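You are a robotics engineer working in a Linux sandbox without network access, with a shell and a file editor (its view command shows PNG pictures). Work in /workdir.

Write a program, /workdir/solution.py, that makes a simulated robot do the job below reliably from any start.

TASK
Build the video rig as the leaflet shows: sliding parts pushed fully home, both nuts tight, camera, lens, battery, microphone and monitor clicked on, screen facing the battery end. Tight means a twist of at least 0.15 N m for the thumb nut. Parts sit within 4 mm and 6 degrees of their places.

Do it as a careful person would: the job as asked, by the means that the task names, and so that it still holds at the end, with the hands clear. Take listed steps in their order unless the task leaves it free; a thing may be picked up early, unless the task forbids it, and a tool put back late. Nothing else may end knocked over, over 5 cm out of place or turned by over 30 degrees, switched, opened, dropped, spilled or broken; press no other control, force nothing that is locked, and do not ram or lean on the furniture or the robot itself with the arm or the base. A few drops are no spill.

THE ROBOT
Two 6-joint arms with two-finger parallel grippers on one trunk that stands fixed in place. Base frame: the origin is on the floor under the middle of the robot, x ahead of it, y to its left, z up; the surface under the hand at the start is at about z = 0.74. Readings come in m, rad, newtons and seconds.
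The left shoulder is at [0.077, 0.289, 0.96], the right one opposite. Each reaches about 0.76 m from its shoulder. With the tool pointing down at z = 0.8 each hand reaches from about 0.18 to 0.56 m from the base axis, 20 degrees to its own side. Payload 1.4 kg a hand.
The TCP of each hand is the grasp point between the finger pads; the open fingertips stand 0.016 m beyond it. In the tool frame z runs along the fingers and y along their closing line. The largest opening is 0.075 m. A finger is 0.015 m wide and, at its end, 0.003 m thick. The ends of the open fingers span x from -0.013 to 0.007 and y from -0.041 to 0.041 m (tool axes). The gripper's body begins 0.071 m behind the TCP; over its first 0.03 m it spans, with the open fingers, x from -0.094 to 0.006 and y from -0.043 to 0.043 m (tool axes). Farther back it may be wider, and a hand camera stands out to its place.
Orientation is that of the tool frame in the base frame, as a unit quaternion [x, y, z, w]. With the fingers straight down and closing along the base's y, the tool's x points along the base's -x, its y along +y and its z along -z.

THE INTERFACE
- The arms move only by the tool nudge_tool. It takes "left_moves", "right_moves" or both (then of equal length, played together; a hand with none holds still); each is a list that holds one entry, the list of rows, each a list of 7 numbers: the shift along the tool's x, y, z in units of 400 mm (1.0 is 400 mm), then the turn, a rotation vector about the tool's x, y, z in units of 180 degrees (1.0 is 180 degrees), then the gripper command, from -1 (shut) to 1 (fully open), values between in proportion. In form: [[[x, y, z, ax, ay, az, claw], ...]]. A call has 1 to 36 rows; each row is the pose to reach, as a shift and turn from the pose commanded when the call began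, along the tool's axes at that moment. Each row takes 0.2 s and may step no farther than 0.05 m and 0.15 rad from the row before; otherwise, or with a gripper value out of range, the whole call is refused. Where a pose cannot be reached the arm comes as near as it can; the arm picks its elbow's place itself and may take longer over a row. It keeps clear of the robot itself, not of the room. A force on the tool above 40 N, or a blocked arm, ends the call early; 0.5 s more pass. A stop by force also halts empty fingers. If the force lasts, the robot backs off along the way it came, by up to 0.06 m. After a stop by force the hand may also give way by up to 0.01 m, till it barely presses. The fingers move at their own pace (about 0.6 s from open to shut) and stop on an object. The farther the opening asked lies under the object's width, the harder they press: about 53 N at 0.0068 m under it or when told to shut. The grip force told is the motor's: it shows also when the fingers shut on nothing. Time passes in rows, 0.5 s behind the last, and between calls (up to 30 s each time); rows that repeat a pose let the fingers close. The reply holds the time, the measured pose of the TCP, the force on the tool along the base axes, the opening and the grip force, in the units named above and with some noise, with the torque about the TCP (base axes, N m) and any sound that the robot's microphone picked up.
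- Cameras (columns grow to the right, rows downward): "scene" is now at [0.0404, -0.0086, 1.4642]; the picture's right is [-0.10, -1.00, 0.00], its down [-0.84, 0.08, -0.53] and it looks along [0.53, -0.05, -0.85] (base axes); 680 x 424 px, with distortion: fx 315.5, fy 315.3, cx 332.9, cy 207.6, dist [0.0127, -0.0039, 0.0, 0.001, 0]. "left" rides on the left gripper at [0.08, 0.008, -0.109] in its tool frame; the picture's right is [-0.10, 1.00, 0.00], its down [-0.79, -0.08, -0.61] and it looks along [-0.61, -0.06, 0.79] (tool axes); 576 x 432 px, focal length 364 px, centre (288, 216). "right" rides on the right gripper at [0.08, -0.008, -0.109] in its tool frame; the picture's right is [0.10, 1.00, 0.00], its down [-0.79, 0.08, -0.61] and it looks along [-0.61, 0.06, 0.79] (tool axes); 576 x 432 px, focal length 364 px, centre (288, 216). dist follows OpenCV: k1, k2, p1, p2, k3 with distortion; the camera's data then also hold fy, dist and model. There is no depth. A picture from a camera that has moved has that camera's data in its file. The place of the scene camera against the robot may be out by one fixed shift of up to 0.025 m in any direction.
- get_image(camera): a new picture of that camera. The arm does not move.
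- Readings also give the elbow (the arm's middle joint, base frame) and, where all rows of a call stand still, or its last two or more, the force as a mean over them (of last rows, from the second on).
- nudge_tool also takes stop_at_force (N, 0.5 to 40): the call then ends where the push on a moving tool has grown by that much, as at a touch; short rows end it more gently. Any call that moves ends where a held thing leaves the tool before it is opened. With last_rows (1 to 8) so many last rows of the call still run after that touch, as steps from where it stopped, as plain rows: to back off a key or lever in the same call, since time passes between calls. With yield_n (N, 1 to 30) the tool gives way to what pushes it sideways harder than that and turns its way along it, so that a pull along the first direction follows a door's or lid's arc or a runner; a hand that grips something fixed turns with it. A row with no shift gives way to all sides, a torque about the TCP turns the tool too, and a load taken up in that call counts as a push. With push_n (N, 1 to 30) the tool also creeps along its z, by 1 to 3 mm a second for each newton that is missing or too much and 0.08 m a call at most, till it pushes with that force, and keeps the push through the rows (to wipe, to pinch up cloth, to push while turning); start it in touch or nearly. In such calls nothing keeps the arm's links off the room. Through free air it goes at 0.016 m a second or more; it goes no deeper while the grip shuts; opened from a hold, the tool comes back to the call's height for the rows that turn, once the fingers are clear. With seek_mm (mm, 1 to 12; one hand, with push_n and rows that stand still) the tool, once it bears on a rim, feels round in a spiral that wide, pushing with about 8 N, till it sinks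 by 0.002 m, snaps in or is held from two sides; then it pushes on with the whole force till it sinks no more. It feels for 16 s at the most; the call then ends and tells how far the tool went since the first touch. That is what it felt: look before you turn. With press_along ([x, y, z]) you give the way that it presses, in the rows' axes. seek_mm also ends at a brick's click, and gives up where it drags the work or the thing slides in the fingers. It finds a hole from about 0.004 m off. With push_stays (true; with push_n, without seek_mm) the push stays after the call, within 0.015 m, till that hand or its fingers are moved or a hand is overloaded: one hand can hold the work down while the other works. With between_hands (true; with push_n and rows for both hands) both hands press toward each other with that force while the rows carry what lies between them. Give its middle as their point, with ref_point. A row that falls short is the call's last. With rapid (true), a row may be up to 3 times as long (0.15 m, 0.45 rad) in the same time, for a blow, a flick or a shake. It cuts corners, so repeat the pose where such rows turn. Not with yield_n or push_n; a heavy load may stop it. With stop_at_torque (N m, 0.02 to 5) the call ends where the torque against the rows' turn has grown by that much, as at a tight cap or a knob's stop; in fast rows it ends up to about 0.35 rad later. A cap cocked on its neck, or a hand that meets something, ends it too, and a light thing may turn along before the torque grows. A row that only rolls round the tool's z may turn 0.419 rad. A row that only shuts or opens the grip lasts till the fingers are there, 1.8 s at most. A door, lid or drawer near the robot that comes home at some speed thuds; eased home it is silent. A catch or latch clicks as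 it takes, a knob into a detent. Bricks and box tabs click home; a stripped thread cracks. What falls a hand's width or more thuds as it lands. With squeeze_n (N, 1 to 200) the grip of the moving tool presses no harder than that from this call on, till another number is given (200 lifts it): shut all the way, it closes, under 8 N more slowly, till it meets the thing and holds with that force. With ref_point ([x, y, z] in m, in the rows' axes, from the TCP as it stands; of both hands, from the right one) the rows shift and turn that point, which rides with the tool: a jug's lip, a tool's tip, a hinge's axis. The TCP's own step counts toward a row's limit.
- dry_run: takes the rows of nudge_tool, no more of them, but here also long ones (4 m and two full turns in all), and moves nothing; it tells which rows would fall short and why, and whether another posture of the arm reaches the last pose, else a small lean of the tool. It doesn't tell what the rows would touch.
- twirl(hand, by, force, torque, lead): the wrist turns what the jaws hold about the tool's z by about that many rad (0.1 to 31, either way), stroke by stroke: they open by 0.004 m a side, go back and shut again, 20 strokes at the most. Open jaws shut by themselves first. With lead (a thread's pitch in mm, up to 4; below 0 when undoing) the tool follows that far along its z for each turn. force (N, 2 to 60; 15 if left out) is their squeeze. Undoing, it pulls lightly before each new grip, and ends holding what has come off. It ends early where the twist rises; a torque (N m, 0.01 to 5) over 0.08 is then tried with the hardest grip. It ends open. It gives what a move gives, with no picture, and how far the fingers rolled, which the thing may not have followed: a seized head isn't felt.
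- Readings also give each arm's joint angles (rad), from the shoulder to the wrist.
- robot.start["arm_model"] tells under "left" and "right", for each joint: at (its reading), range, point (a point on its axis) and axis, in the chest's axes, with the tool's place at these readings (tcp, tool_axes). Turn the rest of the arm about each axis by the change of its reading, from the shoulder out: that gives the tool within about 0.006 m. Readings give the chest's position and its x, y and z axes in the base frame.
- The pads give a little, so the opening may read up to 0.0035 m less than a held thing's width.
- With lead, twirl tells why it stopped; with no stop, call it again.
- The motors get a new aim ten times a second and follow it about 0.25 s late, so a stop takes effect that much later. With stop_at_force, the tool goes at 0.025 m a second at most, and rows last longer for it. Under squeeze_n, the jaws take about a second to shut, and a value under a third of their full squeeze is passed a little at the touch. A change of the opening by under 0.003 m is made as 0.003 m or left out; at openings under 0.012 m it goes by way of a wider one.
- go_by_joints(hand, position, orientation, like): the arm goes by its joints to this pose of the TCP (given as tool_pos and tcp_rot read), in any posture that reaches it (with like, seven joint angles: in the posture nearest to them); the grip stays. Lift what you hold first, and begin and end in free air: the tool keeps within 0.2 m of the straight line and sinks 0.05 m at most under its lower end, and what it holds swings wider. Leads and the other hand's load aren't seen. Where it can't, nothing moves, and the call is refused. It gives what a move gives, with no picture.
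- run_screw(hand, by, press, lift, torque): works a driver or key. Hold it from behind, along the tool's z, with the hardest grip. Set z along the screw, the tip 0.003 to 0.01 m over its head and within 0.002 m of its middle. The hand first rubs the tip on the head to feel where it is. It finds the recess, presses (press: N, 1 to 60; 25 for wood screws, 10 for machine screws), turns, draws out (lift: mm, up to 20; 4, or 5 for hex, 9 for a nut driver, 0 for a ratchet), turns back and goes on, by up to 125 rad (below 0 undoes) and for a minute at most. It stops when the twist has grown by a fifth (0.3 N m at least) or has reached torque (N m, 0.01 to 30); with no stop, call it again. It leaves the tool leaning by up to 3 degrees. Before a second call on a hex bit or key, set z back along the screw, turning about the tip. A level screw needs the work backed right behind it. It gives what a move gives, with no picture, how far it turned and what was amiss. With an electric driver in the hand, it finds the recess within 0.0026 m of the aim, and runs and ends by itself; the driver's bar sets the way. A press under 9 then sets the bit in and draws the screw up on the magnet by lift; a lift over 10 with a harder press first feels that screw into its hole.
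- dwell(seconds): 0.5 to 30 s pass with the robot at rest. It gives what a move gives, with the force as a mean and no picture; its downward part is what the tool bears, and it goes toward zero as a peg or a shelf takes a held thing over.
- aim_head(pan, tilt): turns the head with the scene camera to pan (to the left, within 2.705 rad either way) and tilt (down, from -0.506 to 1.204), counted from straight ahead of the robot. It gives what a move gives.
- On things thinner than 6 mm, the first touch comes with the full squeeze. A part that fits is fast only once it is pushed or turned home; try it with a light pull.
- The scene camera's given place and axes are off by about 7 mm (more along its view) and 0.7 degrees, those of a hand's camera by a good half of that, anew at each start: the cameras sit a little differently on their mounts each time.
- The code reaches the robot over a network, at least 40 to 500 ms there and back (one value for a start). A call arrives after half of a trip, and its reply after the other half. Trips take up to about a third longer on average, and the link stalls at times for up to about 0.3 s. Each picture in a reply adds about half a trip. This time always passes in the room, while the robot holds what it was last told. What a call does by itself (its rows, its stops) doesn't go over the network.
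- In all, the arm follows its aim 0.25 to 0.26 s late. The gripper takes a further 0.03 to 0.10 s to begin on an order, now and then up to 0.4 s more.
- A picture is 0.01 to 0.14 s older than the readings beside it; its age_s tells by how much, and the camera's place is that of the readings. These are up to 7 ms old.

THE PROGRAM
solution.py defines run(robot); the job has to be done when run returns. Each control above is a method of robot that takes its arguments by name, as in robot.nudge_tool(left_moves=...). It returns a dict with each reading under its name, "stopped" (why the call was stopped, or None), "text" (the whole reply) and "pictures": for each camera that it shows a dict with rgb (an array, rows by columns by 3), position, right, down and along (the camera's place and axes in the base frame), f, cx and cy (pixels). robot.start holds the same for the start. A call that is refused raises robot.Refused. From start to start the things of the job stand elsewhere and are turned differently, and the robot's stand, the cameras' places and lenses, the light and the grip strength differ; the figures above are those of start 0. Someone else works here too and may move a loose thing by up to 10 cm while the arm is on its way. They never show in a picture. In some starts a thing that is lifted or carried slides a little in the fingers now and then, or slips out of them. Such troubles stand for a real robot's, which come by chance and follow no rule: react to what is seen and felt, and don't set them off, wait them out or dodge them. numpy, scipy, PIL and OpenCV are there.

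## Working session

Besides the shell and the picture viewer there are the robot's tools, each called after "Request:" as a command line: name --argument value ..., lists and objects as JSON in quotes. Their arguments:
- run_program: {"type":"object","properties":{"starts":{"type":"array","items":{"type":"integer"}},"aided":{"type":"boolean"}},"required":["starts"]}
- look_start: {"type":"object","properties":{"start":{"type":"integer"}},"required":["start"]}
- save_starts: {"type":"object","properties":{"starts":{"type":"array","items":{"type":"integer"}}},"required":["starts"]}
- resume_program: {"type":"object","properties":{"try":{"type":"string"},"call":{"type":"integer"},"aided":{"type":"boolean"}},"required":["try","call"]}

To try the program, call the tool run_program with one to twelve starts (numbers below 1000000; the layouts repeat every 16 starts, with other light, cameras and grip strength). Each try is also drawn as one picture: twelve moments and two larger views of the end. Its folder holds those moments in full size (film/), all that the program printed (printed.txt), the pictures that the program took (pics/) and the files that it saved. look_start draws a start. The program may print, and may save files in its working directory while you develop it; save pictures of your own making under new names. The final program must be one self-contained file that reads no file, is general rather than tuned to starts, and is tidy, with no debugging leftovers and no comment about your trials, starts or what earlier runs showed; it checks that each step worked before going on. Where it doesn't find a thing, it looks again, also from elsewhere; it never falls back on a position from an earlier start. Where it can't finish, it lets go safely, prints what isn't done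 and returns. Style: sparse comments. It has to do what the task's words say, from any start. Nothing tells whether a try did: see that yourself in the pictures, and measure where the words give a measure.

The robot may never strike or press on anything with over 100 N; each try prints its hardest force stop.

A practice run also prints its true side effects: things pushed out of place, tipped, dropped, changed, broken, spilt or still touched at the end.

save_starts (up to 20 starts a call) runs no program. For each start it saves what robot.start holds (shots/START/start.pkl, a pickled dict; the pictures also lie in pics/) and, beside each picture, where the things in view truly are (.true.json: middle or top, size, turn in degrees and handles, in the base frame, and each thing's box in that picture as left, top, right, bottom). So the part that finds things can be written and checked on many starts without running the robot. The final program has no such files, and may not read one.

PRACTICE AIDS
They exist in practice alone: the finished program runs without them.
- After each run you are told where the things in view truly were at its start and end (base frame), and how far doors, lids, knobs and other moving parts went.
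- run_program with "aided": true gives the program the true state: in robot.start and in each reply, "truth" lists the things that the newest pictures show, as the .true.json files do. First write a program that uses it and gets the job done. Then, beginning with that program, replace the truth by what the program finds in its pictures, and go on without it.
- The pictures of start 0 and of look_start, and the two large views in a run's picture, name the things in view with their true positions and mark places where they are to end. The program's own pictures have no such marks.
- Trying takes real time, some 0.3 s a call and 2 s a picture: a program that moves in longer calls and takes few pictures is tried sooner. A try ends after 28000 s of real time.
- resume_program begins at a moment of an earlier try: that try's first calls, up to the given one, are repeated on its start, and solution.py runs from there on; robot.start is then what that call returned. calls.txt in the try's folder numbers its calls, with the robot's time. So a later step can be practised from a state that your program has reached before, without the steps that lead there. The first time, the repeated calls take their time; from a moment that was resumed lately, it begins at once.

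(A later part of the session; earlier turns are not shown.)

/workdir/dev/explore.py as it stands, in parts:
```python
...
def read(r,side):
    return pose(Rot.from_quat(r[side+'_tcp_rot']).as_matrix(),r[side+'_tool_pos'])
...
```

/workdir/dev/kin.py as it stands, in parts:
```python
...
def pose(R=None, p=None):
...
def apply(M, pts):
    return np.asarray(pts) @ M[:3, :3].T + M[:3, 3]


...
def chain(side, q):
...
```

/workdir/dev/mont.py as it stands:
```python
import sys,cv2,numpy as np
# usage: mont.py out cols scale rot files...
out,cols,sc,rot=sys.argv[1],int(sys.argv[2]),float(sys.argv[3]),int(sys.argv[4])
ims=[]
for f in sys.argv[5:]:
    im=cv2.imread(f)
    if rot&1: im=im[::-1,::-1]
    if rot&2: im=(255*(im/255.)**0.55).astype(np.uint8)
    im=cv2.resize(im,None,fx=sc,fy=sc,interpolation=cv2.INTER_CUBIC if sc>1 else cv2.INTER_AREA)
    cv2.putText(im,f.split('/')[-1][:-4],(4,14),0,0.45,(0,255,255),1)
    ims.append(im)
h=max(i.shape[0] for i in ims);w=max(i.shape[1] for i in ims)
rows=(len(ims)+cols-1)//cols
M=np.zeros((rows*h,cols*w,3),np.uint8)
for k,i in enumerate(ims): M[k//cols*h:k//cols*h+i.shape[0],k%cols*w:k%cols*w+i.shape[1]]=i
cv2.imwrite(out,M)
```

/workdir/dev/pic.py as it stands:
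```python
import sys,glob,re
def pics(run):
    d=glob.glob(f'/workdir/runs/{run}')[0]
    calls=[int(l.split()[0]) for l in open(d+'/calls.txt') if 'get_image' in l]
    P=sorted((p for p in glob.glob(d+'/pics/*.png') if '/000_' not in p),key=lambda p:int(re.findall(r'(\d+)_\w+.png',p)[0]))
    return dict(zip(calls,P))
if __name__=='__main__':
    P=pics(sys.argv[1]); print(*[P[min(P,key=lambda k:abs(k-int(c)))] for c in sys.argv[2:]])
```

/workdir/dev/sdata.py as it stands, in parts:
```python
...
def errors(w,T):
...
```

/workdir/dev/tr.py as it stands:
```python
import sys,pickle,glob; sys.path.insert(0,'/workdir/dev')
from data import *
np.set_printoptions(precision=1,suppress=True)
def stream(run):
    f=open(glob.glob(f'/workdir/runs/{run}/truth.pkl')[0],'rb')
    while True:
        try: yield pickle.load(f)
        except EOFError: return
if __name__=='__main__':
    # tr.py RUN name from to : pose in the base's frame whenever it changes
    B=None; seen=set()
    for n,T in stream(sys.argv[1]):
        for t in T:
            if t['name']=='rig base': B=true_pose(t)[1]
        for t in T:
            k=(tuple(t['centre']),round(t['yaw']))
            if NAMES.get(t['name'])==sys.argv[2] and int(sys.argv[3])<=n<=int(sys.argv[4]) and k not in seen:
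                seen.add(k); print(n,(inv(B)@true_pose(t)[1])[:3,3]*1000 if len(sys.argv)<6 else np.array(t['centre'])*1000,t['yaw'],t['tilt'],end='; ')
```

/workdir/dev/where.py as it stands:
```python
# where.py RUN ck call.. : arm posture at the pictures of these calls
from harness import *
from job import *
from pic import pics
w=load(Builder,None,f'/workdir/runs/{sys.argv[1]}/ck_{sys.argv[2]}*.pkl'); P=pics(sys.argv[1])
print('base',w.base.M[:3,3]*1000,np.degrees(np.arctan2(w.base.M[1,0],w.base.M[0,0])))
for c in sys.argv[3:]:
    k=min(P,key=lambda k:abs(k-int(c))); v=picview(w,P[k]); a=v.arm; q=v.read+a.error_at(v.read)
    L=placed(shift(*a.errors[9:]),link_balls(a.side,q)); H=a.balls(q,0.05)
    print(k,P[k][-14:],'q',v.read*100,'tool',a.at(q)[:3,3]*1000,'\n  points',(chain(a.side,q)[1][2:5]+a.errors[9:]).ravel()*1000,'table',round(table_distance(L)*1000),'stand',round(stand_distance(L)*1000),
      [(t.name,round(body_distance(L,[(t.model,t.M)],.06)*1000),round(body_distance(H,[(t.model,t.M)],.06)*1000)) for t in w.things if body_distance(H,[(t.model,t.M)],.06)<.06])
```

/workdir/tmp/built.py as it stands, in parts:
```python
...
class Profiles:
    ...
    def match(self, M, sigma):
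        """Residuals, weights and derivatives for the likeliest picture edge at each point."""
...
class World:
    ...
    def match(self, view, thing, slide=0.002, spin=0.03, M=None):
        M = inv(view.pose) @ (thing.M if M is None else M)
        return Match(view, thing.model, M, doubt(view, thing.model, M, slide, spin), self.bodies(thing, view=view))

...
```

```bash
cd /workdir/dev; export OMP_NUM_THREADS=1 OPENBLAS_NUM_THREADS=1; cat >> where.py <<'E'
    R4=rz(-SIDE[a.side]*q[0])@ry(q[1]+q[2]+q[3]); F=pose(R4,chain(a.side,q)[1][4]+a.errors[9:])
    pts=np.vstack([apply(inv(F)@t.M,t.model.skin) for t in w.things if w.base in(t,t.carrier)])
    for c in ((0,0,0),(-.04,0,0),(-.07,0,0),(-.1,0,0),(-.07,0,-.074)):
        d=np.linalg.norm(pts-c,axis=1); print('    ',c,round(d.min()*1000),pts[d.argmin()]*1000)
E
python where.py 040_start71 06 599 | tail -5; python where.py 040_start68 11 1073 | tail -5; python where.py 040_start78 11 983 | tail -5; ls ../runs/040_start78/film; python mont.py /workdir/tmp/m.png 3 0.8 0 ../runs/040_start78/film/0[2-7]*.png
```

```text
     (0, 0, 0) 93 [-88.8   7.9  27.6]
     (-0.04, 0, 0) 57 [-88.8   7.9  27.6]
     (-0.07, 0, 0) 34 [-89.7  -2.   27.3]
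     (-0.1, 0, 0) 21 [-112.1  -17.4    2.5]
     (-0.07, 0, -0.074) 89 [-112.1  -17.4    2.5]
     (0, 0, 0) 100 [-95.7 -12.4  24.7]
     (-0.04, 0, 0) 62 [-95.7 -12.4  24.7]
     (-0.07, 0, 0) 38 [-95.7 -12.4  24.7]
     (-0.1, 0, 0) 19 [-114.8   -9.8    7.8]
     (-0.07, 0, -0.074) 93 [-134.2   12.7   -7.5]
     (0, 0, 0) 66 [-55.4  22.   29.2]
     (-0.04, 0, 0) 35 [-63.7   7.   25.3]
     (-0.07, 0, 0) 25 [-71.7  12.3  21.6]
     (-0.1, 0, 0) 28 [-102.5   22.3   17. ]
     (-0.07, 0, -0.074) 86 [-96.1  46.8  -7.3]
00_0s.png
01_61s.png
02_157s.png
03_253s.png
04_409s.png
05_632s.png
06_970s.png
07_1198s.png
08_1482s.png
09_1846s.png
10_2277s.png
11_2703s.png
```

View /workdir/tmp/m.png

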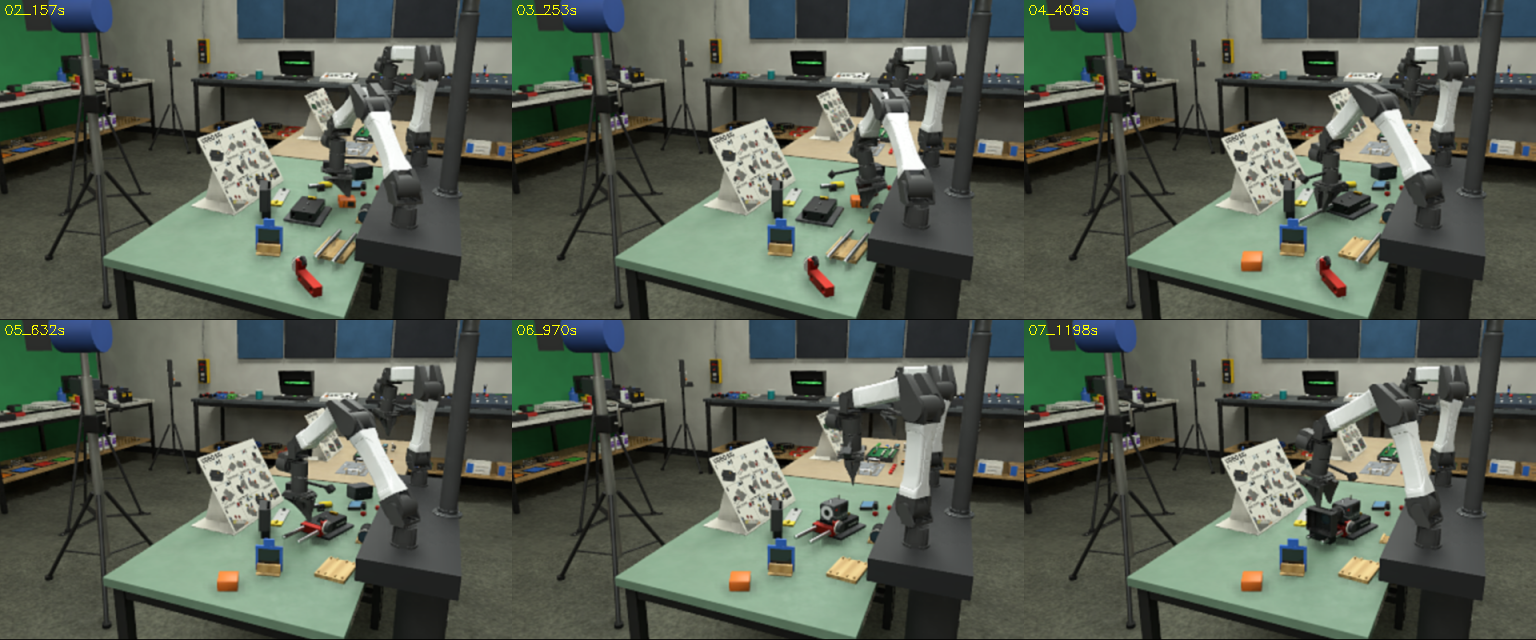

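```bash
cd /workdir/dev; export OMP_NUM_THREADS=1 OPENBLAS_NUM_THREADS=1; grep -n "DONE plate" ../runs/040_start75/log.txt; awk '/DONE plate/{f=1} f' ../runs/040_start75/log.txt | grep -v "\[ov\| rig \|ck " | cut -c1-130 | awk '!/ push /||(++k%6==0)' | head -90; python tr.py 040_start75 nut 600 1200 x | tr ';' '\n' | awk 'NR%4==1' | tail -40 | tr '\n' ';'
```

```text
454:669 DONE plate real 2063 cpu 138 mem 351 sim 1386
669 DONE plate real 2063 cpu 138 mem 351 sim 1386
669 nut right 0.0 False 0
673   see nut 0.55 1.00 [ 0.6 -0.3  0.2 -1.7  4.3 -1.9] []
677   grip nut 19.1 22.0 [-0.2 -0.1  0.5]
678   weight 0.5
679   hold nut 0.74/0.84 0.75/0.85 0.73/0.85 49 [ 0.5 -0.3 -0.1  1.6  8.3  0.1]
682   hold nut 0.60/0.87 0.60/0.88 0.60/0.88 48 [ 0.4 -0.3  0.   0.6  6.7  0.1]
682   host 0.62 172 [ 0.2 -0.8 -1.2  4.2  4.9  1.5]
686   hold nut 0.52/0.88 0.52/0.88 0.52/0.88 49 [ 0.6 -0.3 -0.1  0.5  5.4  0.1]
686   host 0.59 135 [-0.2 -0.3 -1.5 -3.2  0.5 -2.6]
699   push 1.1 -3 [ 1.9  1.3 -2.8] [ 3.1 -7.4  2. ] [ 6.4 -1.7 -5.5]
706   fitted nut 0.63 0.83 1.00 depth 3.9 of 8.8 [ 1.8 -0.4 -1.2  2.   2.8 -0.1]
711   stroke 19 3.9 20.9 0.09 False [-1.8 -0.8  0.3  3.7 -1.  -7.1] [0.08, -0.12, -0.04]
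718   stroke 19 4.3 20.5 0.11 False [-0.5 -1.1 -0.3  0.7 -1.5 -7.5] [-0.07, 0.08, 0.01]
722   stroke 19 4.7 19.6 0.15 False [ -1.3  -0.3   0.3   5.1  -2.  -13.8] [0.14, -0.03, 0.05]
726   stroke 19 5.0 19.6 0.11 False [-1.7 -0.7 -0.3  4.2 -3.1 -8.1] [0.15, -0.12, 0.09]
731   stroke 19 5.4 19.6 0.08 False [-0.9 -1.3 -0.2  0.3 -1.7 -3.1] [0.0, -0.1, -0.01]
735   stroke 19 5.8 19.6 0.17 False [ -2.9  -0.6   0.1  -2.5  -9.1 -12.3] [0.13, -0.11, 0.06]
739   stroke 19 6.1 19.6 0.15 False [ -2.9  -0.2   0.6  -4.9  -9.2 -10.1] [-0.03, 0.12, 0.06]
743   stroke 19 6.5 19.6 0.11 False [-1.  -1.2  0.7  4.5  0.6 -7.5] [0.06, -0.1, -0.07]
747   stroke 19 6.9 19.6 0.11 False [ -0.9   0.7  -1.2  -0.1  -5.8 -11.1] [-0.02, 0.13, 0.08]
751   stroke 19 7.2 19.6 0.13 False [ -1.5   0.   -0.4  -3.7 -11.6 -11.3] [0.01, 0.03, 0.02]
755   stroke 19 7.6 19.6 0.11 False [-1.3 -0.7 -0.1  2.4 -2.2 -8. ] [0.12, -0.05, 0.03]
759   stroke 19 8.0 19.6 0.13 False [ -2.    0.2   0.3   2.1 -11.6 -12.9] [0.06, 0.05, 0.06]
763   stroke 19 8.3 19.6 0.15 False [ -1.1  -0.2  -0.8   1.   -0.3 -12.4] [0.13, -0.05, 0.06]
767   tighten 0.25 0.14 [ 0.5  0.4 -0.1  1.6 -1.4 14.7] [-0.07, 0.03, 0.05] 19.6
768   tighten 0.7 0.18 [-0.5  0.6  0.3  7.9 -5.6 54.7] [-0.28, -0.01, 0.1] 19.1
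769   stroke 19 8.7 19.4 0.15 False [ -2.6  -0.4  -0.8   2.1  -6.2 -11.9] [0.14, 0.04, 0.07]
773   tighten 0.25 0.15 [ 0.6  0.8  0.   0.1 -0.7 13.8] [-0.07, -0.09, 0.04] 20.0
774   tighten 0.7 0.17 [-0.   0.6  0.3  6.7 -0.9 55. ] [-0.26, 0.02, 0.07] 19.8
775   stroke 19 9.1 19.4 0.13 False [-2.9 -0.5  0.1 -0.7 -6.6 -8.1] [-0.02, 0.09, 0.02]
779   tighten 0.25 0.13 [-0.2 -0.2  0.1  3.   0.9 13.1] [-0.02, 0.07, 0.04] 20.0
780   tighten 0.7 0.16 [ 1.3  1.2  0.1  7.4 -3.2 60.5] [-0.2, -0.05, -0.02] 19.6
781   stroke 19 9.4 19.4 0.2 False [ -2.5   0.2  -1.2   0.4  -5.9 -18.1] [0.05, -0.04, 0.17]
785   tighten 0.25 0.02 [ 0.3  0.2  0.   4.9 -0.8 26.1] [-0.22, 0.02, -0.02] 19.3
786   tighten 0.7 0.29 [ 0.7  0.4 -0.   6.9 -2.3 45.2] [-0.31, -0.01, 0.15] 19.1
787   tighten 0.7 0.37 [-0.1 -0.2  0.1  7.2 -1.3 35. ] [-0.3, 0.1, 0.24] 19.1
793   tighten 0.25 0.23 [ 0.9 -0.5 -0.3  2.1 -0.3  5.3] [0.04, 0.02, 0.12] 20.3
794   tighten 0.7 0.29 [ 0.1  0.  -0.1  7.1 -2.1 43.5] [-0.09, 0.17, 0.25] 20.2
799   stroke 19 9.8 0.0 0.0 True [0. 0. 0. 0. 0. 0.] [0.01, -0.05, 0.0]
805   tighten 0.25 0.04 [ 0.   0.1 -0.2  3.5  0.5 20.7] [-0.24, -0.02, -0.03] 19.4
806   tighten 0.7 0.21 [-0.1  0.7  0.2  6.7 -3.7 50. ] [-0.21, -0.05, 0.09] 19.1
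807   tighten 0.7 0.37 [-0.3 -0.3  0.   7.3 -1.4 32.6] [-0.29, -0.01, 0.24] 19.1
812   tighten 0.25 0.21 [ 1.1 -0.   0.  -0.9  0.2  6.5] [0.08, -0.04, 0.11] 20.3
813   tighten 0.7 0.32 [-0.  -0.  -0.1  6.5 -2.9 39.6] [-0.01, 0.04, 0.19] 20.3
814   tighten 0.7 0.26 [-0.5 -0.1  0.1  8.2 -3.4 44.8] [-0.11, 0.33, 0.18] 20.2
818   fitted nut 0.64 0.82 1.00 depth 9.7 of 8.8 [ 0.2 -0.6 -0.9  1.2 -0.8 -0. ]
818 DONE nut real 2841 cpu 143 mem 351 sim 1779
818 monitor right 5.2 [ 387.  -501.4  782. ] 34
822   see monitor 0.68 1.00 [  1.3  -0.   -4.9   6.3 -14.9  -5. ] []
825   grip monitor 53.5 54.0 [0.4 0.3 0.7]
826   weight 5.0
827   hold monitor 0.77/0.91 0.76/0.90 0.76/0.90 354 [-0.2 -0.1  0.4 -2.8  0.  -4.9]
829   hold monitor 0.69/0.89 0.69/0.89 0.69/0.89 354 [-0.1 -0.1 -0.1 -1.6  1.5 -2.6]
832   down [ 0.2  0.8 -0.3 -1.3 -2.1 -1.3]
836   see monitor 0.55 0.99 [  0.    2.4   0.7  13.3 -15.3   0.6] []
836 nut right 4.1 [ 250. -500.  740.] 15
839   see nut 0.41 1.00 [-1.5  1.4 -0.6  1.7 -2.3  1.1] []
843   grip nut 19.1 22.0 [0.6 0.5 0.5]
844   weight 1.0
845   hold nut 0.86/0.79 0.86/0.80 0.86/0.80 48 [ 0.8 -0.4  0.1 -0.1 -0.4 -0.1]
847   hold nut 0.85/0.79 0.85/0.79 0.85/0.80 48 [ 0.7 -0.4  0.1 -0.2 -0.1 -0.1]
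850   down [-3.2  2.2 -1.1  7.8 15.9 -5. ]
854   see nut 0.64 1.00 [-0.  -0.1 -0.4 -2.2  8.   0. ] []
854 nut right 0.0 False 0
857   see nut 0.52 1.00 [ 0.4  0.4 -0.3 -1.1  3.9  0. ] []
861   grip nut 19.1 22.0 [-0.3 -1.1  0.4]
862   weight 0.1
863   hold nut 0.71/0.86 0.73/0.86 0.73/0.87 48 [ 1.3 -0.3  0.1  0.9  7.8  0.1]
866   hold nut 0.34/0.89 0.37/0.89 0.37/0.89 48 [ 1.3 -0.3  0.1  0.7  4.9  0.1]
866   host 0.59 148 [ 0.2  0.4 -0.1 -5.9 -2.9  1.6]
870   hold nut 0.47/0.86 0.47/0.88 0.45/0.89 48 [ 1.3 -0.3  0.1 -0.3  5.   0.1]
870   host 0.63 116 [-1.5  0.3  0.1 -1.6  1.  -0.2]
878   push 5.0 3 [-2.2 -1.7 -1.1] [-2.2  6.3  0.6] [-3.2  1.2  7.1]
889   push -5.0 0 [-0.   0.8  3.1] [-8.8 -7.1 -3.6] [-1.2 -0.1 -1.2]
902 TEXT heard: thud 1
903 TEXT heard: thud 4
903 push on nut right 0.022 [ 0.  0. -1.] [0.2 1.  0. ]
906   fitted nut 0.04 0.00 1.00 depth -9.3 of 8.8 [-0.5 -0.2  6.6  0.6 -0.8  0. ]
906   overlook left 1.18 43
910   fitted nut 0.08 0.01 1.00 depth -2.4 of 8.8 [ 0.1 -0.  -0.4  0.6  0.4  0. ]
910   overlook left 1.17 39
912   fitted nut 0.16 0.05 0.88 depth -8.9 of 8.8 [0.1 0.2 6.2 1.5 1.6 0. ]
912   overlook left 1.23 41
914   fitted nut 0.03 0.00 0.84 depth -11.7 of 8.8 [-0.2  0.6  9.1 -1.7 -0.6  0.1]
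914   overlook right 1.21 42
917 TROUBLE the nut is not where it was
924   not found nut [351.5 -80.7 748. ] was [351.5 -80.7 748. ] [0. 0. 1.]
960   not found nut [351.5 -80.7 748. ] was [351.5 -80.7 748. ] [0. 0. 1.]
966   not found nut [351.5 -80.7 748. ] was [351.5 -80.7 748. ] [0. 0. 1.]
673 [ 240. -507.  748.] 45.0 0; 681 [376. -89. 904.] -99.0 0; 687 [370. -35. 883.] -100.0 1; 692 [373. -38. 884.] -100.0 1; 697 [377. -37. 880.] -168.0 0; 722 [377. -37. 879.] 116.0 0; 736 [377. -37. 878.] 68.0 0; 747 [377. -37. 876.] 25.0 0; 759 [377. -37. 875.] -20.0 0; 770 [377. -37. 875.] 67.0 0; 778 [377. -37. 874.] -67.0 0; 843 [ 189. -366.  748.] -179.0 0; 850 [ 253. -492.  748.] 44.0 1; 865 [352. -83. 906.] -99.0 1; 869 [344. -78. 891.] -100.0 1; 874 [351. -80. 890.] -100.0 1; 879 [350. -79. 885.] -100.0 1; 884 [354. -80. 883.] -100.0 1; 888 [356. -78. 889.] -100.0 1; 892 [351. -77. 888.] -100.0 1; 896 [354. -77. 883.] -100.0 1; 900 [349. -77. 885.] -168.0 1;
```

```bash
cd /workdir/dev; export OMP_NUM_THREADS=1 OPENBLAS_NUM_THREADS=1; awk '$1>=870 && $1<=903' ../runs/040_start75/log.txt | grep " push " | cut -c1-130; python tr.py 040_start75 nut 868 906; echo; echo ---; for d in ../runs/040*; do grep -B1 -A1 " push [-0-9.]* -3 " $d/log.txt | grep " push " | awk '{printf "%s(%s,%s) ",$1,$3,$4; match($0,/\[[^]]*\]/); s=substr($0,RSTART+1,RLENGTH-2); n=split(s,a," "); printf "%s ", a[n]; s=$0; gsub(/.*\[/,"",s); gsub(/\]/,"",s); n=split(s,a," "); printf "F%s | ", a[n]; if(NR%3==0) print ""}'; done
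```

```text
872   push 5.0 3 [-0.7 -6.8 -1.9] [-1.6  8.1 -3.5] [-0.9  0.7  2.2]
873   push -5.0 0 [ 1.1 -7.3  2.3] [-0.3 -0.5 -1.3] [ 3.1 -1.7 -3.3]
877   push 0.6 2.3 [-2.  -1.7 -0.9] [ 2.2  6.4 -0.6] [ 1.8 -1.9 -0. ]
878   push 5.0 3 [-2.2 -1.7 -1.1] [-2.2  6.3  0.6] [-3.2  1.2  7.1]
879   push -5.0 0 [ 0.6 -1.4  1.6] [-5.5 -2.7 -2.9] [ 2.3 -1.7 -2.7]
883   push 1.3 2.3 [-2.   1.9 -0.9] [0.3 6.7 4.4] [-1.4  1.2  1.8]
884   push 5.0 3 [-1.9  1.6 -1.3] [ 5.2  5.9 -6.6] [ 0.7 -0.   1.8]
886   push 2.0 1 [ 0.3  1.3 -0.9] [ 7.4  0.3 -3.6] [ 3.6 -2.6 -0.6]
887   push -1.4 -3 [-1.4  0.3  4.4] [-1.1  6.2 -6.9] [-2.5  0.4 -1.1]
889   push -5.0 0 [-0.   0.8  3.1] [-8.8 -7.1 -3.6] [-1.2 -0.1 -1.2]
895   push 0.3 2.3 [-3.9 -0.1 -0.9] [-1.5  3.2  4.3] [-0.7  1.8  0.6]
896   push 5.0 3 [-4.3 -0.4 -1.3] [-3.   3.9 -4.2] [ 0.9 -0.   3.4]
898   push 2.0 1 [ 1.4  2.1 -1.2] [ 7.3 -4.4 -0.4] [ 6.9 -3.7 -1. ]
899   push -1.1 -3 [-1.1 -0.4  2.8] [-5.7  5.6 -7.3] [-6.7  3.  -0.4]
900   push -2.8 0 [-0.8 -0.9  1.3] [-5.6 -3.7 -0.6] [-7.9  3.  -0.4]
903 push on nut right 0.022 [ 0.  0. -1.] [0.2 1.  0. ]
868 [-57.5   0.5 126. ] -108.0 0; 868 [ -3.1  -6.5 139. ] -100.0 1; 869 [ -5.3  -6.7 143. ] -100.0 1; 871 [ -6.7  -6.3 136. ] -100.0 1; 872 [ -6.7  -6.3 135. ] -100.0 2; 873 [ -6.7  -6.3 138. ] -100.0 1; 874 [ -7.2   0.3 142. ] -100.0 1; 875 [ -7.2   0.3 141. ] -100.0 1; 876 [ -9.1   1.5 135. ] -100.0 1; 877 [ -9.3  -2.1 135. ] -100.0 1; 879 [ -7.5  -1.  137. ] -100.0 1; 880 [ -7.2   0.3 139. ] -100.0 1; 882 [ -8.1  -0.2 135. ] -100.0 1; 883 [ -7.9   3.4 135. ] -100.0 1; 884 [ -8.7   2.9 135. ] -100.0 1; 885 [ -9.6   2.4 135. ] -168.0 1; 886 [ -9.6   2.4 135. ] -169.0 1; 887 [-10.8   0.5 140. ] -169.0 1; 888 [-11.5   3.6 141. ] -100.0 1; 889 [ -7.4   2.6 139. ] -100.0 1; 890 [-13.5   1.2 143.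 ] -100.0 1; 891 [-12.2   0.8 142. ] -100.0 1; 892 [ -9.8  -1.2 140. ] -100.0 1; 893 [-10.3  -0.3 140. ] -100.0 1; 894 [-10.8   0.5 136. ] -100.0 1; 895 [-10.5   1.9 135. ] -99.0 1; 896 [-11.3   1.4 135. ] -100.0 1; 897 [ -9.1   1.5 135. ] -168.0 1; 898 [-11.3   1.4 135. ] -169.0 1; 899 [-12.9  -1.9 139. ] -169.0 1; 900 [ -8.7  -2.9 137. ] -168.0 1; 902 [ -77.4 -234.3    7. ] -108.0 97; 903 [-158.7 -700.8 -740. ] -50.0 2; 
---
921(2.0,1) -3.6 F0.3 | 922(1.3,-3) -3. F-2.3 | 923(3.0,0) -3.8 F-3.7 | 
1192(2.0,1) -4.7 F1.9 | 1193(2.4,-3) -3.1 F-4.1 | 1194(3.1,0) -4.2 F0.8 | 
796(2.0,1) -3.9 F-0.1 | 797(1.6,-3) -3.1 F-5. | 798(3.1,0) -3.7 F-0.8 | 
1031(2.0,1) -3.4 F-2.2 | 1032(1.1,-3) -2.6 F-5.5 | 1033(2.6,0) -3.5 F-0.1 | 
619(2.0,1) -2.9 F-1.8 | 620(0.6,-3) -1.9 F-4.8 | 621(1.9,0) -2.5 F0.3 | 
844(2.0,1) -0. F0.6 | 845(-2.3,-3) 7. F-1.8 | 847(-5.0,0) 7.6 F1.2 | 
861(2.0,1) -0.7 F-0.2 | 862(-1.6,-3) 8.8 F-3.3 | 864(-5.0,0) 2.1 F0.4 | 
873(2.0,1) -4.2 F2. | 874(1.9,-3) -3.3 F-1.2 | 875(3.3,0) -4. F-0.1 | 
753(2.0,1) -3.8 F0. | 754(1.5,-3) -3.6 F-5.4 | 755(3.6,0) -4.1 F-0.6 | 
896(2.0,1) -3.8 F-1.9 | 897(1.5,-3) -3.6 F-4.6 | 898(3.6,0) -3.8 F-0.8 | 
825(2.0,1) -4.1 F-1.6 | 826(1.8,-3) -3.4 F-4.6 | 827(3.4,0) -4.1 F-3.1 | 
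976(2.0,1) -3.3 F-1.9 | 977(1.0,-3) -2.7 F-1.5 | 978(2.7,0) -3.1 F0.7 | 
697(2.0,1) -3. F0.4 | 698(0.7,-3) -2.3 F-4.6 | 699(2.3,0) -2.9 F-0.2 | 
821(2.0,1) -3.9 F0.5 | 822(1.6,-3) -2.8 F-5.5 | 823(2.8,0) -3.6 F-0.8 | 
730(2.0,1) -3.6 F-4.3 | 731(1.3,-3) -2.8 F-9. | 732(2.8,0) -3.3 F-3.8 | 
893(2.0,1) -3.6 F-2.1 | 894(1.3,-3) -2.9 F-4.4 | 895(2.9,0) -3.4 F1. | 
698(2.0,1) -3.4 F0.4 | 699(1.1,-3) -2.8 F-5.5 | 700(2.8,0) -3.2 F-0.4 | 
886(2.0,1) -0.9 F-0.6 | 887(-1.4,-3) 4.4 F-1.1 | 889(-5.0,0) 3.1 F-1.2 | 
898(2.0,1) -1.2 F-1. | 899(-1.1,-3) 2.8 F-0.4 | 900(-2.8,0) 1.3 F-0.4 | 
715(2.0,1) -3.7 F-0.2 | 716(1.4,-3) -3.2 F-4.4 | 717(3.2,0) -3.6 F0.2 | 
854(2.0,1) -3.5 F-0.9 | 855(1.2,-3) -3.3 F-6.1 | 856(3.3,0) -3.7 F-1.1 | 
688(2.0,1) -4.2 F-2.7 | 689(1.9,-3) -3.7 F-4.1 | 690(3.7,0) -3.9 F-1.1 | 
855(2.0,1) -2.4 F-3.3 | 856(0.1,-3) -1.5 F-4.3 | 857(1.5,0) -2. F-3. | 
710(2.0,1) -3.7 F-2.4 | 711(1.4,-3) -2.9 F-6.4 | 712(2.9,0) -3.3 F-0.8 | 
827(2.0,1) -3.4 F-1.6 | 828(1.1,-3) -3.1 F-4.9 | 829(3.1,0) -3.3 F0.8 | 
```

```bash
cd /workdir/dev; for s in 64 72 77 68; do n=$(grep -m1 "mic does not click" ../runs/040_start$s/log.txt | cut -d' ' -f1); echo "== $s $n"; awk -v n=$n '$1>=n-22 && $1<=n' ../runs/040_start$s/log.txt | grep -v "\[ov\| rig " | awk '!/ push 8.8 (10|16|22|28|34) /' | cut -c1-110; done
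```

```text
== 64 1464
1442   hold mic 0.54/0.57 0.56/0.55 0.55/0.55 202 [ 0.2 -0.2  1.1 -3.7 15.6  5.9]
1442   host 0.72 145 [ 0.4  0.3  1.9  0.2 -0.9 -6.4]
1444   push 5.0 3 [ 0.4 -6.9 -1.6] [ 1.4 -0.1  0.3] [ 1.1 -3.6  0.9]
1445   push -5.0 0 [ 1.2 -6.1  5.4] [ 3.5 -0.1 -0.9] [-1.5  7.7  0.1]
1451   push 2.0 2.3 [-0.1 -0.6 -7. ] [-8.3  1.4 -5.9] [ 0.3 -1.9 -0.5]
1452   push 5.0 3 [-0.1 -0.8 -7.7] [-7.9 -0.6 -4.8] [-1.5  5.4  2.9]
1453   push 8.8 7 [ 0.7 -0.9 -8.3] [-6.7  1.2 -5.2] [-1.7  8.8  8.6]
1455   push 8.8 13 [ 0.3 -1.5 -9.2] [-7.6 -4.3 -2. ] [-0.4 -0.7 11.5]
1457   push 8.8 19 [  0.8  -2.2 -10.1] [-10.  -10.1  -1. ] [ 0.1 -5.2 17.4]
1459   push 8.8 25 [ -0.2  -4.  -12.1] [-16.7 -13.4   0.7] [-0.8 -0.2 23.2]
1461   push 8.8 31 [  1.1  -5.6 -17. ] [-28.  -17.7   1.3] [-2.3 -1.4 28. ]
1463   push 8.8 37 [  2.   -6.4 -17.7] [-31.1 -20.7   0.5] [-0.8 -5.6 31.8]
1464   push -12.0 -2 [0.4 1.3 9.1] [ 3.4 -3.4  2.9] [ 2.5 -8.2 -3.7]
1464 TROUBLE the mic does not click
== 72 970
949   push 0.0 2.3 [-1.7 -1.6 -0.5] [-3.5  9.3 -6.3] [3.8 1.1 3.4]
950   push 5.0 3 [-1.8 -1.3 -0.8] [-0.6  6.2 -4.9] [ 1.2 -0.2  3.3]
951   push -5.0 0 [-2.  -1.3  2.4] [ 0.8  6.8 -5.3] [-6.  -1.4 -3.7]
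957   push 2.0 2.3 [ 0.8  0.2 -7.5] [-10.5  -0.5   5. ] [-5.1 -1.8 -1.9]
958   push 5.0 3 [ 0.8  0.8 -7.3] [-3.  -4.4  0.8] [5.4 1.6 1.5]
959   push 8.8 7 [ 0.9 -0.3 -8.2] [-1.7 -3.4 -1.8] [10.   3.4  9.1]
961   push 8.8 13 [ 0.4 -0.4 -9.3] [-3.5 -3.  -1.4] [ 3.7  1.9 10.7]
963   push 8.8 19 [ -0.3  -0.4 -11.2] [-2.5 -0.  -1.3] [-5.4 -1.3 16.2]
965   push 8.8 25 [ -1.2   0.  -12.3] [-5.4  2.6  0.6] [ 0.1 -1.1 23.1]
967   push 8.8 31 [ -3.5  -0.6 -18. ] [-11.8  20.5   1.2] [ 0.6  0.2 27. ]
969   push 8.8 37 [ -4.3  -1.  -20. ] [-10.6  24.3   0.4] [ 3.   0.4 33.1]
970   push -12.0 -2 [ 2.5  0.9 13.7] [  3.  -14.7  -3.8] [-2.9 -0.6 -1.7]
970 TROUBLE the mic does not click
== 77 1043
1023   hold mic 0.57/0.95 0.59/0.95 0.59/0.95 207 [ -0.3  -0.2   1.2  -0.6  -9.  -15.2]
1023   host 0.77 70 [-0.7 -0.2  0.4  0.2 -2.4  1.1]
1025   push 5.0 3 [-0.9  7.2 -1.4] [ 2.1 -1.1 -1.4] [-0.7  0.1  3.4]
1026   push -5.0 0 [1.9 5.6 5. ] [ 0.5 -9.8 -4.2] [ 7.2 -1.4  0.4]
1030   push 2.0 2.3 [ 0.9  0.5 -8. ] [ 7.   7.4 -6.5] [ 3.  -0.6  1. ]
1031   push 5.0 3 [ 0.8  0.6 -8. ] [ 4.2  3.4 -5.1] [ 1.3 -0.6  0.9]
1032   push 8.8 7 [ 1.   0.3 -9.4] [ 5.9 -1.6 -4.7] [4.4 0.6 7. ]
1034   push 8.8 13 [  1.1   0.1 -10.1] [ 4.  -1.6 -6.5] [ 3.1  0.8 10.9]
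1036   push 8.8 19 [  1.    0.8 -11.2] [ 4.1 -0.6 -4.6] [-2.2 -0.1 15.7]
1038   push 8.8 25 [  0.7   0.2 -11.7] [ 6.2  2.5 -7.1] [ 0.5  2.3 21.2]
1040   push 8.8 31 [ -1.    1.2 -13.4] [ 6.9  9.3 -5. ] [ 0.5  0.6 27.6]
1042   push 8.8 37 [ -2.2   1.  -17.6] [ 7.4 16.7 -3.5] [-1.6 -0.1 29.7]
1043   push -12.0 -2 [ 2.2  0.3 13.5] [-1.4 -7.   0.9] [ 8.2 -1.  -0.8]
1043 TROUBLE the mic does not click
== 68 1034
1012   hold mic 0.72/0.74 0.73/0.75 0.72/0.75 189 [  0.    0.1   0.9  -2.    8.4 -10.2]
1012   host 0.65 140 [ 1.4  0.8  0.7 -0.1 -0.5 -1.8]
1014   push 5.0 3 [-4.1  6.8 -1. ] [ 3.9 13.6  2.2] [-4.5  3.5  4.9]
1015   push -5.0 0 [-0.9  5.5  1. ] [-3.6  2.5 -0.6] [-1.4  0.7 -0.9]
1020   push 0.0 2.3 [ 0.4 -0.7 -1.3] [ 1.6 -1.  -9. ] [ 4.  -3.5 -2.9]
1021   push 5.0 3 [-0.2  0.  -3.7] [6.3 2.4 0.7] [-7.3  6.9  2.4]
1022   push 5.0 6 [ 0.3 -0.6 -8.7] [6.6 3.2 1.2] [ 4.  -4.7  0.5]
1023   push 8.8 7 [ 0.3 -0.3 -8.6] [ 2.4  1.5 -1.2] [-2.5  1.4  4.5]
1025   push 8.8 13 [  0.2  -1.6 -10.7] [ 1.1 -2.   0.7] [-1.2  0.4  9.5]
1027   push 8.8 19 [  1.4  -2.8 -12.3] [-2.9 -9.9  1.1] [-0.1 -0.7 15.1]
1029   push 8.8 25 [  3.3  -4.3 -15.6] [-13.8 -19.7   0.7] [-1.   0.1 22.4]
1031   push 8.8 31 [  3.8  -6.8 -21.7] [-20.2 -29.    3.6] [ 0.6 -1.8 25.4]
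1033   push 8.8 37 [  4.5  -6.5 -23.1] [-23.6 -31.5   4.2] [-4.9  2.5 33.4]
1034   push -12.0 -2 [-3.9  2.9 15.9] [17.4 21.   2.5] [-1.3  2.1 -1.4]
1034 TROUBLE the mic does not click
```

```bash
cd /workdir/dev; cat > clicks.py <<'E'
import sys,glob,re
for f in sorted(glob.glob(f'/workdir/runs/{sys.argv[1]}*/log.txt')):
    L=open(f).read().split('\n'); out=[]; name=''
    for i,l in enumerate(L):
        m=re.match(r'\d+ +(?:hold|push on) (\w+)',l)
        if m: name=m[1]
        if 'heard' in l and ('snap' in l or 'pop' in l):
            nx=next((x for x in L[i+1:i+4] if ' push ' in x),'0 0 0 ?')
            out.append(f"{name[:3]}{'POP' if 'pop' in l else ''}:{nx.split()[3]}")
        if 'does not click' in l: out.append(name[:3]+':NO')
    print(f.split('/')[-2],*out)
E
python clicks.py 039; python clicks.py 040; grep -n "'mic'\|'monitor'\|'plate'" -A3 models.py | cut -c1-220; n=$(grep -m1 "pop" ../runs/040_start77/log.txt | cut -d' ' -f1); awk -v n=$n '$1>=n-5 && $1<=n+6' ../runs/040_start77/log.txt | cut -c1-110
```

```text
039_start48
039_start49 cam:25 len:19 bat:12
039_start50 cam:22 len:19 bat:12 mic:13 mon:16
039_start51
039_start55 cam:22 len:19 bat:13
039_start58 cam:25 len:22 bat:12
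039_start60 cam:22 len:16 bat:12
039_start61 cam:19 len:22
039_start62 cam:22
039_start63 cam:22 len:19 bat:12
040_start64 cam:22 len:22 bat:10 mic:NO mic:NO mic:16 mon:19
040_start67 cam:22 len:0 bat:12 mic:19 mon:22
040_start68 cam:22 len:19 bat:13 mic:NO mic:16 mon:19
040_start69 cam:22 len:22 bat:10 mic:16 mon:19
040_start70 cam:22 len:19 bat:12 mic:16 mon:19
040_start71 cam:22 len:22 bat:10
040_start72 cam:25 len:22 bat:13 mic:NO mic:16 mon:19
040_start73 cam:22 len:22 bat:12 mic:13 mon:19
040_start75 cam:22 len:19 bat:12
040_start76 cam:22 len:16 bat:12 mic:13 mon:19
040_start77 cam:22 len:22 bat:16 mic:NO mic:NO mic:16 micPOP:0 mic:? mon:19
040_start78 cam:19 len:19 bat:16 mic:16 mon:19
18:    'plate': [box((-48, 86), pm(22), (0, 8.7), 'white'), box((-86, -48), pm(22), (0, 8.7), 'yellow'),
19-              box((-78, -58), pm(4.1), (8.7, 17.5), 'yellow', 1), box((62, 74), pm(6), (8.7, 17.5), 'black', 1),
20-              decal(2, 8.7, 1, (-25, 0), 7.3, 'hole'), decal(2, 8.7, 1, (25, 0), 7.3, 'hole')],
21-    'camera': [box(pm(45), pm(29), (0, 9.6), 'black'), box(pm(45), pm(29), (9.6, 70), 'grey', 3),
--
32:    'mic': [box(pm(15), pm(15), (0, 14), 'dark', 1.5), box(pm(8), pm(5.5), (14, 28), 'dark'),
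33-            cyl(0, (-3.2, 42.3), (0, 36.3), 19.8, 'steel'), cyl(0, (-60.7, -3.2), (0, 36.3), 28.8, 'yellow', 3),
34-            decal(2, 0, -1, (0, 0), (20.7, 8.7), 'hole')],
35:    'monitor': [box(pm(15), pm(15), (0, 14), 'dark', 1.5), box(pm(8), pm(42), (14, 68), 'dark', 1.5),
36-                decal(0, 8, 1, (0, 41), (76, 46), 'screen'), decal(2, 0, -1, (0, 0), (12.6, 12.6), 'hole')],
37-    'rod rest': [box(pm(60), pm(45), (0, 11.6), 'wood'),
38-                 *(box((x - 6, x + 6), (y - 2, y + 2), (11.6, 16.6), 'wood') for x in pm(45) for y in pm(15) + pm(35))],
1199   push 5.0 3 [ 0.   0.5 -7.1] [ 3.   5.8 -7.3] [-2.4 -0.  -2.9]
1200   push 8.8 7 [ 0.1  0.2 -9.3] [ 1.1  5.8 -7.1] [-4.4  0.2  5.6]
1201   push 8.8 10 [ 0.1  0.2 -9.7] [-0.6  6.1 -7.6] [0.1 0.1 9.5]
1202   push 8.8 13 [  0.2   0.6 -10. ] [-1.   5.4 -6.3] [ 3.5 -0.6 11.1]
1203 TEXT heard: snap 4
1203   push 8.8 16 [  0.5   1.  -11. ] [ 0.9  3.6 -6.1] [ 0.1  1.6 13. ]
1204 TEXT heard: pop 6
1204   push 8.8 0 [ 0.3  1.4 -9.5] [-3.2  4.1 -5.4] [-3.6 -0.8 -1.4]
1206 TEXT heard: snap 1
1208   rig 0.55 0.84 416 [ 0.   1.9  3.1  0.4 -5.4  3.1] 1
1208   fitted mic 0.69 0.95 1.00 depth 9.0 of 8.8 [ 1.9  0.1 -0.1 -0.6 31.6 -8.9]
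1208     [ov91]
1208 DONE mic real 5098 cpu 133 mem 327 sim 3100
1208 monitor right 3.4 [499. 211. 782.] 34
```

```bash
cd /workdir/dev; export OMP_NUM_THREADS=1 OPENBLAS_NUM_THREADS=1; grep -B2 "grip on the" ../runs/040_start73/log.txt | grep -v "^--\|\[ov" | cut -c1-120; awk '/DONE monitor/{f=1} f' ../runs/040_start73/log.txt | grep -v "\[ov\|ck " | awk '/focus/{g=1} g' | cut -c1-130 | head -70; python tr.py 040_start73 focus 1000 2000
```

```text
368   see matte 0.74 1.00 [-0.6 -3.  -1.3 -7.3  2.7  4.3] [-0.099]
374   grip matte 46.0 40.0 [-1.5  2.4  3.9]
376 TROUBLE the grip on the matte failed
383   see matte 0.50 0.69 [-4.9  0.8 -0.6  0.5  8.8 96. ] [-0.1]
386   grip matte 43.8 40.0 [0.2 0.7 0.1]
388 TROUBLE the grip on the matte failed
407   grip matte 44.2 40.0 [0.6 0.5 0.7]
409 TROUBLE the grip on the matte failed
418   grip matte 43.6 40.0 [-0.2  0.2 -0.6]
420 TROUBLE the grip on the matte failed
488   grip battery 59.6 56.0 [-0.9  1.   0.2]
490 TROUBLE the grip on the battery failed
500   grip battery 59.6 56.0 [-0.8 -0.3  0. ]
502 TROUBLE the grip on the battery failed
512   grip battery 59.6 56.0 [0.1 0.2 1. ]
514 TROUBLE the grip on the battery failed
522   grip battery 59.6 56.0 [ 0.9 -0.  -0.4]
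524 TROUBLE the grip on the battery failed
1175   fitted focus 0.83 0.79 0.51 depth 133.4 of 135.0 [-1.7  0.1 -2.8  6.9  5.4 -6.1]
1175 push on focus left 0.0 [ 0.2 -0.4 -0.9] [-0.8 -0.5  0.1]
1179   rig 0.46 0.81 408 [  1.9  -2.5   2.7 -12.9  -5.9  -4. ] 1
1179   fitted focus 0.68 0.89 0.03 depth 135.8 of 135.0 [ 2.5 -0.2 -0.6  5.8 -4.  -5.3]
1182   push 135.0 2 [145.1   2.3   4.7] [ 10.9 -38.6   5.9] [3.9 5.6 0.2]
1183   push 135.0 12 [198.4   2.9  18.5] [   9.1 -235.4   28.9] [-1.   0.1 -1.1]
1184   push 127.0 0 [135.    1.5   4.9] [  1.8 -28.1   6.8] [2.4 2.4 1.1]
1188   rig 0.50 0.80 416 [  2.5  -1.5   1.7 -12.1   0.2  -5.4] 1
1188   fitted focus 0.59 0.45 0.04 depth 124.6 of 135.0 [-10.4  -0.4   0.1   6.6  -2.   17.8]
1188   overlook right 0.32 18
1191   rig 0.48 0.85 613 [-0.6 -0.5  2.2  8.  16.2  1.6] 1
1191   fitted focus 0.65 0.81 0.82 depth 127.8 of 135.0 [  3.1   0.4  -0.    0.3 -11.3  25.1]
1191 TROUBLE the focus is not home
1192   overlook right 0.28 18
1194   rig 0.62 0.81 606 [-4.8  2.3  2.5  7.8 20.7  0.5] 1
1194   fitted focus 0.54 0.83 0.38 depth 126.9 of 135.0 [ -0.9  -0.5   0.3  -4.  -16.9  35.4]
1194 push on focus left 0.0 [ 0.1 -0.6 -0.8] [ 0.9 -0.4  0.4]
1197   rig 0.52 0.90 551 [ -5.3  -0.7   1.2 -11.2  -3.1  -1.4] 1
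1197   fitted focus 0.56 0.81 0.35 depth 127.1 of 135.0 [ 0.2 -0.2  0.   3.6 -0.1 10.8]
1203   push 135.0 2 [146.1   4.2  10. ] [ 14.3 -46.3  15.6] [ 1.   1.3 -0.5]
1204   push 135.0 12 [197.2  10.1  33.5] [  12.7 -227.3   78.3] [ 1.6  4.2 -0.9]
1205   push 127.0 0 [135.9   2.3   6.9] [ -0.2 -32.6  15.6] [-1.2 -3.1  1.4]
1209   rig 0.51 0.87 520 [-0.3 -0.6  1.6 -9.9 -5.1  3.6] 1
1209   fitted focus 0.47 0.82 0.34 depth 120.4 of 135.0 [-14.7  -0.1  -0.1   4.    1.6  11.3]
1209   overlook left 0.33 14
1211   rig 0.58 0.87 578 [ 3.4 -1.3  2.4  0.6 11.   1.3] 1
1211   fitted focus 0.63 0.87 0.60 depth 121.2 of 135.0 [  0.9   0.4  -0.3  -2.7 -21.3  32.3]
1211 TROUBLE the focus is not home
1212   overlook right 0.28 17
1215   rig 0.48 0.87 607 [-5.4 -0.1  2.3  4.2 17.7  0.7] 1
1215   fitted focus 0.68 0.73 0.73 depth 120.2 of 135.0 [ -1.    0.4   0.1   4.3 -10.7  30.4]
1215 push on focus left 0.0 [ 0.3 -0.4 -0.9] [-0.8 -0.6 -0. ]
1218   rig 0.52 0.85 522 [ 0.6 -2.   1.1 -5.5  1.  -8.7] 1
1218   fitted focus 0.70 0.63 0.10 depth 116.9 of 135.0 [-3.4 -0.4  0.1  1.3 -1.  15.5]
1222   push 130.0 2 [141.4   5.1   8.4] [ 11.5 -45.1  10. ] [0.5 0.4 0. ]
1223   push 135.0 12 [197.    5.9  31.9] [  19.1 -242.5   11.2] [-5.  -6.4  0.1]
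1224   push 127.0 0 [133.7   2.1   4.3] [ -2.9 -23.9   7.3] [7.1 8.9 1.5]
1228   rig 0.50 0.74 404 [-1.1  0.7  1.8 -7.7  1.8  2.1] 1
1228   fitted focus 0.20 0.00 0.00 depth 134.9 of 135.0 [-0.1  0.1 -0.   0.1 -0.  -0. ]
1228   overlook left 0.35 15
1230   rig 0.57 0.88 576 [-0.2  0.3  3.6  5.8  4.4 12.1] 1
1230   fitted focus 0.62 0.83 0.74 depth 117.4 of 135.0 [-17.7   0.5  -0.5   2.6 -15.3  14.8]
1230   overlook left 0.29 17
1232   rig 0.55 0.81 566 [-3.3  3.1  2.   5.5 13.5  9.7] 1
1232   fitted focus 0.43 1.00 0.24 depth 117.5 of 135.0 [ 0.2 -0.2  0.2  0.3 -3.  -7.1]
1232 TROUBLE the focus is not home
1233 push on matte left 0.0 [ 0.4  0.  -0.9] [ 0. -1.  0.]
1235   rig 0.42 0.60 137 [-2.1  8.8 -3.1 21.9  6.5 15.6] 2
1235   fitted matte 0.50 0.80 0.81 depth 59.5 of 60.2 [ -0.6  -1.    1.3 -23.6 -23.8 -20.6]
1239   push 60.2 2 [62.4  1.1  2.9] [  3.8 -16.6   1.4] [-3.7 -1.7  1. ]
1240   push 60.2 12 [65.5  0.2  4.6] [  5.3 -24.5  -4. ] [-10.3  -2.3  -3.1]
1241   push 52.2 0 [52.2  2.3  0.3] [1.8 0.3 0.8] [ 3.1  3.4 -1.2]
1245   rig 0.45 0.75 113 [ -3.7  -1.7  -0.2 -13.6  11.4 -13.6] 1
1245   fitted matte 0.44 0.84 0.83 depth 62.1 of 60.2 [  2.1   0.4  -2.5   7.3 -27.3 -21.4]
1245 DONE end real 4041 cpu 153 mem 365 sim 2738
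1000 [-92.4  -1.6  30.2] -78.0 1; 1165 [-92.4  -0.7  30.2] -77.0 1; 1166 [-90.   -0.1  30.2] -78.0 1; 1184 [-98.   -0.6  30.2] -75.0 1; 1201 [-97.8  -0.6  30.2] -76.0 1; 1205 [-105.1   -0.1   30.2] -75.0 1; 1219 [-104.8   -0.1   30.2] -76.0 1; 1222 [-103.6   -0.3   30.2] -77.0 1; 1224 [-108.    -0.5   30.2] -76.0 1; 1240 [-107.7   -0.5   30.2] -77.0 1; 
```

```bash
cd /workdir/dev; export OMP_NUM_THREADS=1 OPENBLAS_NUM_THREADS=1; grep -n "'focus'\|'base'\|'matte'\|'battery'" -A3 models.py | cut -c1-160 | head -24; for d in ../runs/040*; do echo -n "${d: -2}: "; awk '/DONE focus/{f=1} f' $d/log.txt | awk '/fitted focus/{printf "see%s ",$8} /DONE filter/{printf "|F| "} /DONE monitor/{printf "|M| "} /push on focus/{printf "POKE[%s %s %s %s] ",$7,$8,$9,$10} / push 135.0 12/{printf "->%s%s ",$5,$6} END{print ""}'; done
```

```text
4:    'base': [box(pm(82.5), pm(65), (0, 13.5), 'dark', 3), box((-77.5, 63.5), pm(43), (13.5, 46), 'black'),
5-             cyl(2, (46, 53.5), (-57.5, 0), 5.8, 'steel', 0.8), cyl(2, (46, 53.5), (-7.5, 0), 5.8, 'steel', 0.8),
6-             box((37.7, 48.3), pm(14.3), (46, 58), 'brass', 1.5), *rod_holes(-77.5, -1, 31.1)],
7-    'rod': [cyl(0, pm(100), (0, 0), 15, 'steel', 1)],
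8:    'focus': [box(pm(12.4), pm(43), (-13, 13.4), 'red'), box(pm(12.2), (-56.4, -43.7), (-2, 42), 'red'),
9-              cyl(1, (-59.6, -56.4), (0, 22.2), 46, 'white'), cyl(1, (-72, -59.6), (0, 22.2), 35, 'black', 1.5),
10-              cyl(0, pm(4), (-37.3, 44.3), 24.5, 'black'),
11-              *rod_holes(-12.4, -1, 0, 'dark red'), *rod_holes(12.4, 1, 0, 'dark red')],
12:    'matte': [box(pm(16), pm(43), (-13, 16.5), 'black'), box((-24, 4), pm(52), (16.5, 96), 'dark'),
13-              box((4, 16), pm(48), (16.5, 96), 'dark'), decal(2, 96, 1, (8.6, 0), (9, 82.5), 'hole'),
14-              decal(0, 16, 1, (0, 55), 38.5, 'open'), decal(0, -24, -1, (0, 56.2), (99, 75), 'black'),
15-              *rod_holes(-16, -1, 0), *rod_holes(16, 1, 0)],
--
28:    'battery': [box(pm(16), pm(28), (0, 60), 'orange', 2.5), decal(1, 28, 1, (0, 41.4), (19.5, 23.3), 'black'),
29-                decal(1, -28, -1, (0, 41.4), (19.5, 23.3), 'black'), decal(2, 0, -1, (0, 0), (11, 29), 'dark red')],
30-    'nut': [cyl(2, (5, 16), (0, 0), 22, 'red'), cyl(2, (0, 5), (0, 0), 14, 'dark red'),
31-            decal(2, 16, 1, (0, 0), 6.1, 'hole')],
64: see134.2 |F| see133.9 |M| see134.8 
67: see134.9 |F| see134.9 |M| see134.4 
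68: see135.0 |F| see134.2 |M| see134.0 
69: see133.8 |F| see133.9 |M| see134.6 
70: see135.0 |F| see134.3 |M| see133.9 
71: see134.2 
72: see134.4 |F| see132.4 POKE[[ 0.2 -0.4 -0.9]] see132.1 ->[195.86.4 see129.4 see130.6 see130.5 POKE[[ 0.1 -0.4 -0.9]] see129.6 ->[141.62. see133.9 |M| see134.9 
73: see134.6 |F| see133.9 |M| see133.4 POKE[[ 0.2 -0.4 -0.9]] see135.8 ->[198.42.9 see124.6 see127.8 see126.9 POKE[[ 0.1 -0.6 -0.8]] see127.1 ->[197.210.1 see120.4 see121.2 see120.2 POKE[[ 0.3 -0.4 -0.9]] see116.9 ->[197.5.9 see134.9 see117.4 see117.5 
75: see134.7 |F| see134.4 
76: see134.8 |F| see132.9 POKE[[ 0.3 0.7 -0.7]] see133.5 ->[153.5. see135.5 |M| see133.6 
77: see134.6 |F| see133.9 |M| see134.7 
78: see134.5 |F| see135.0 |M| see134.4 
```

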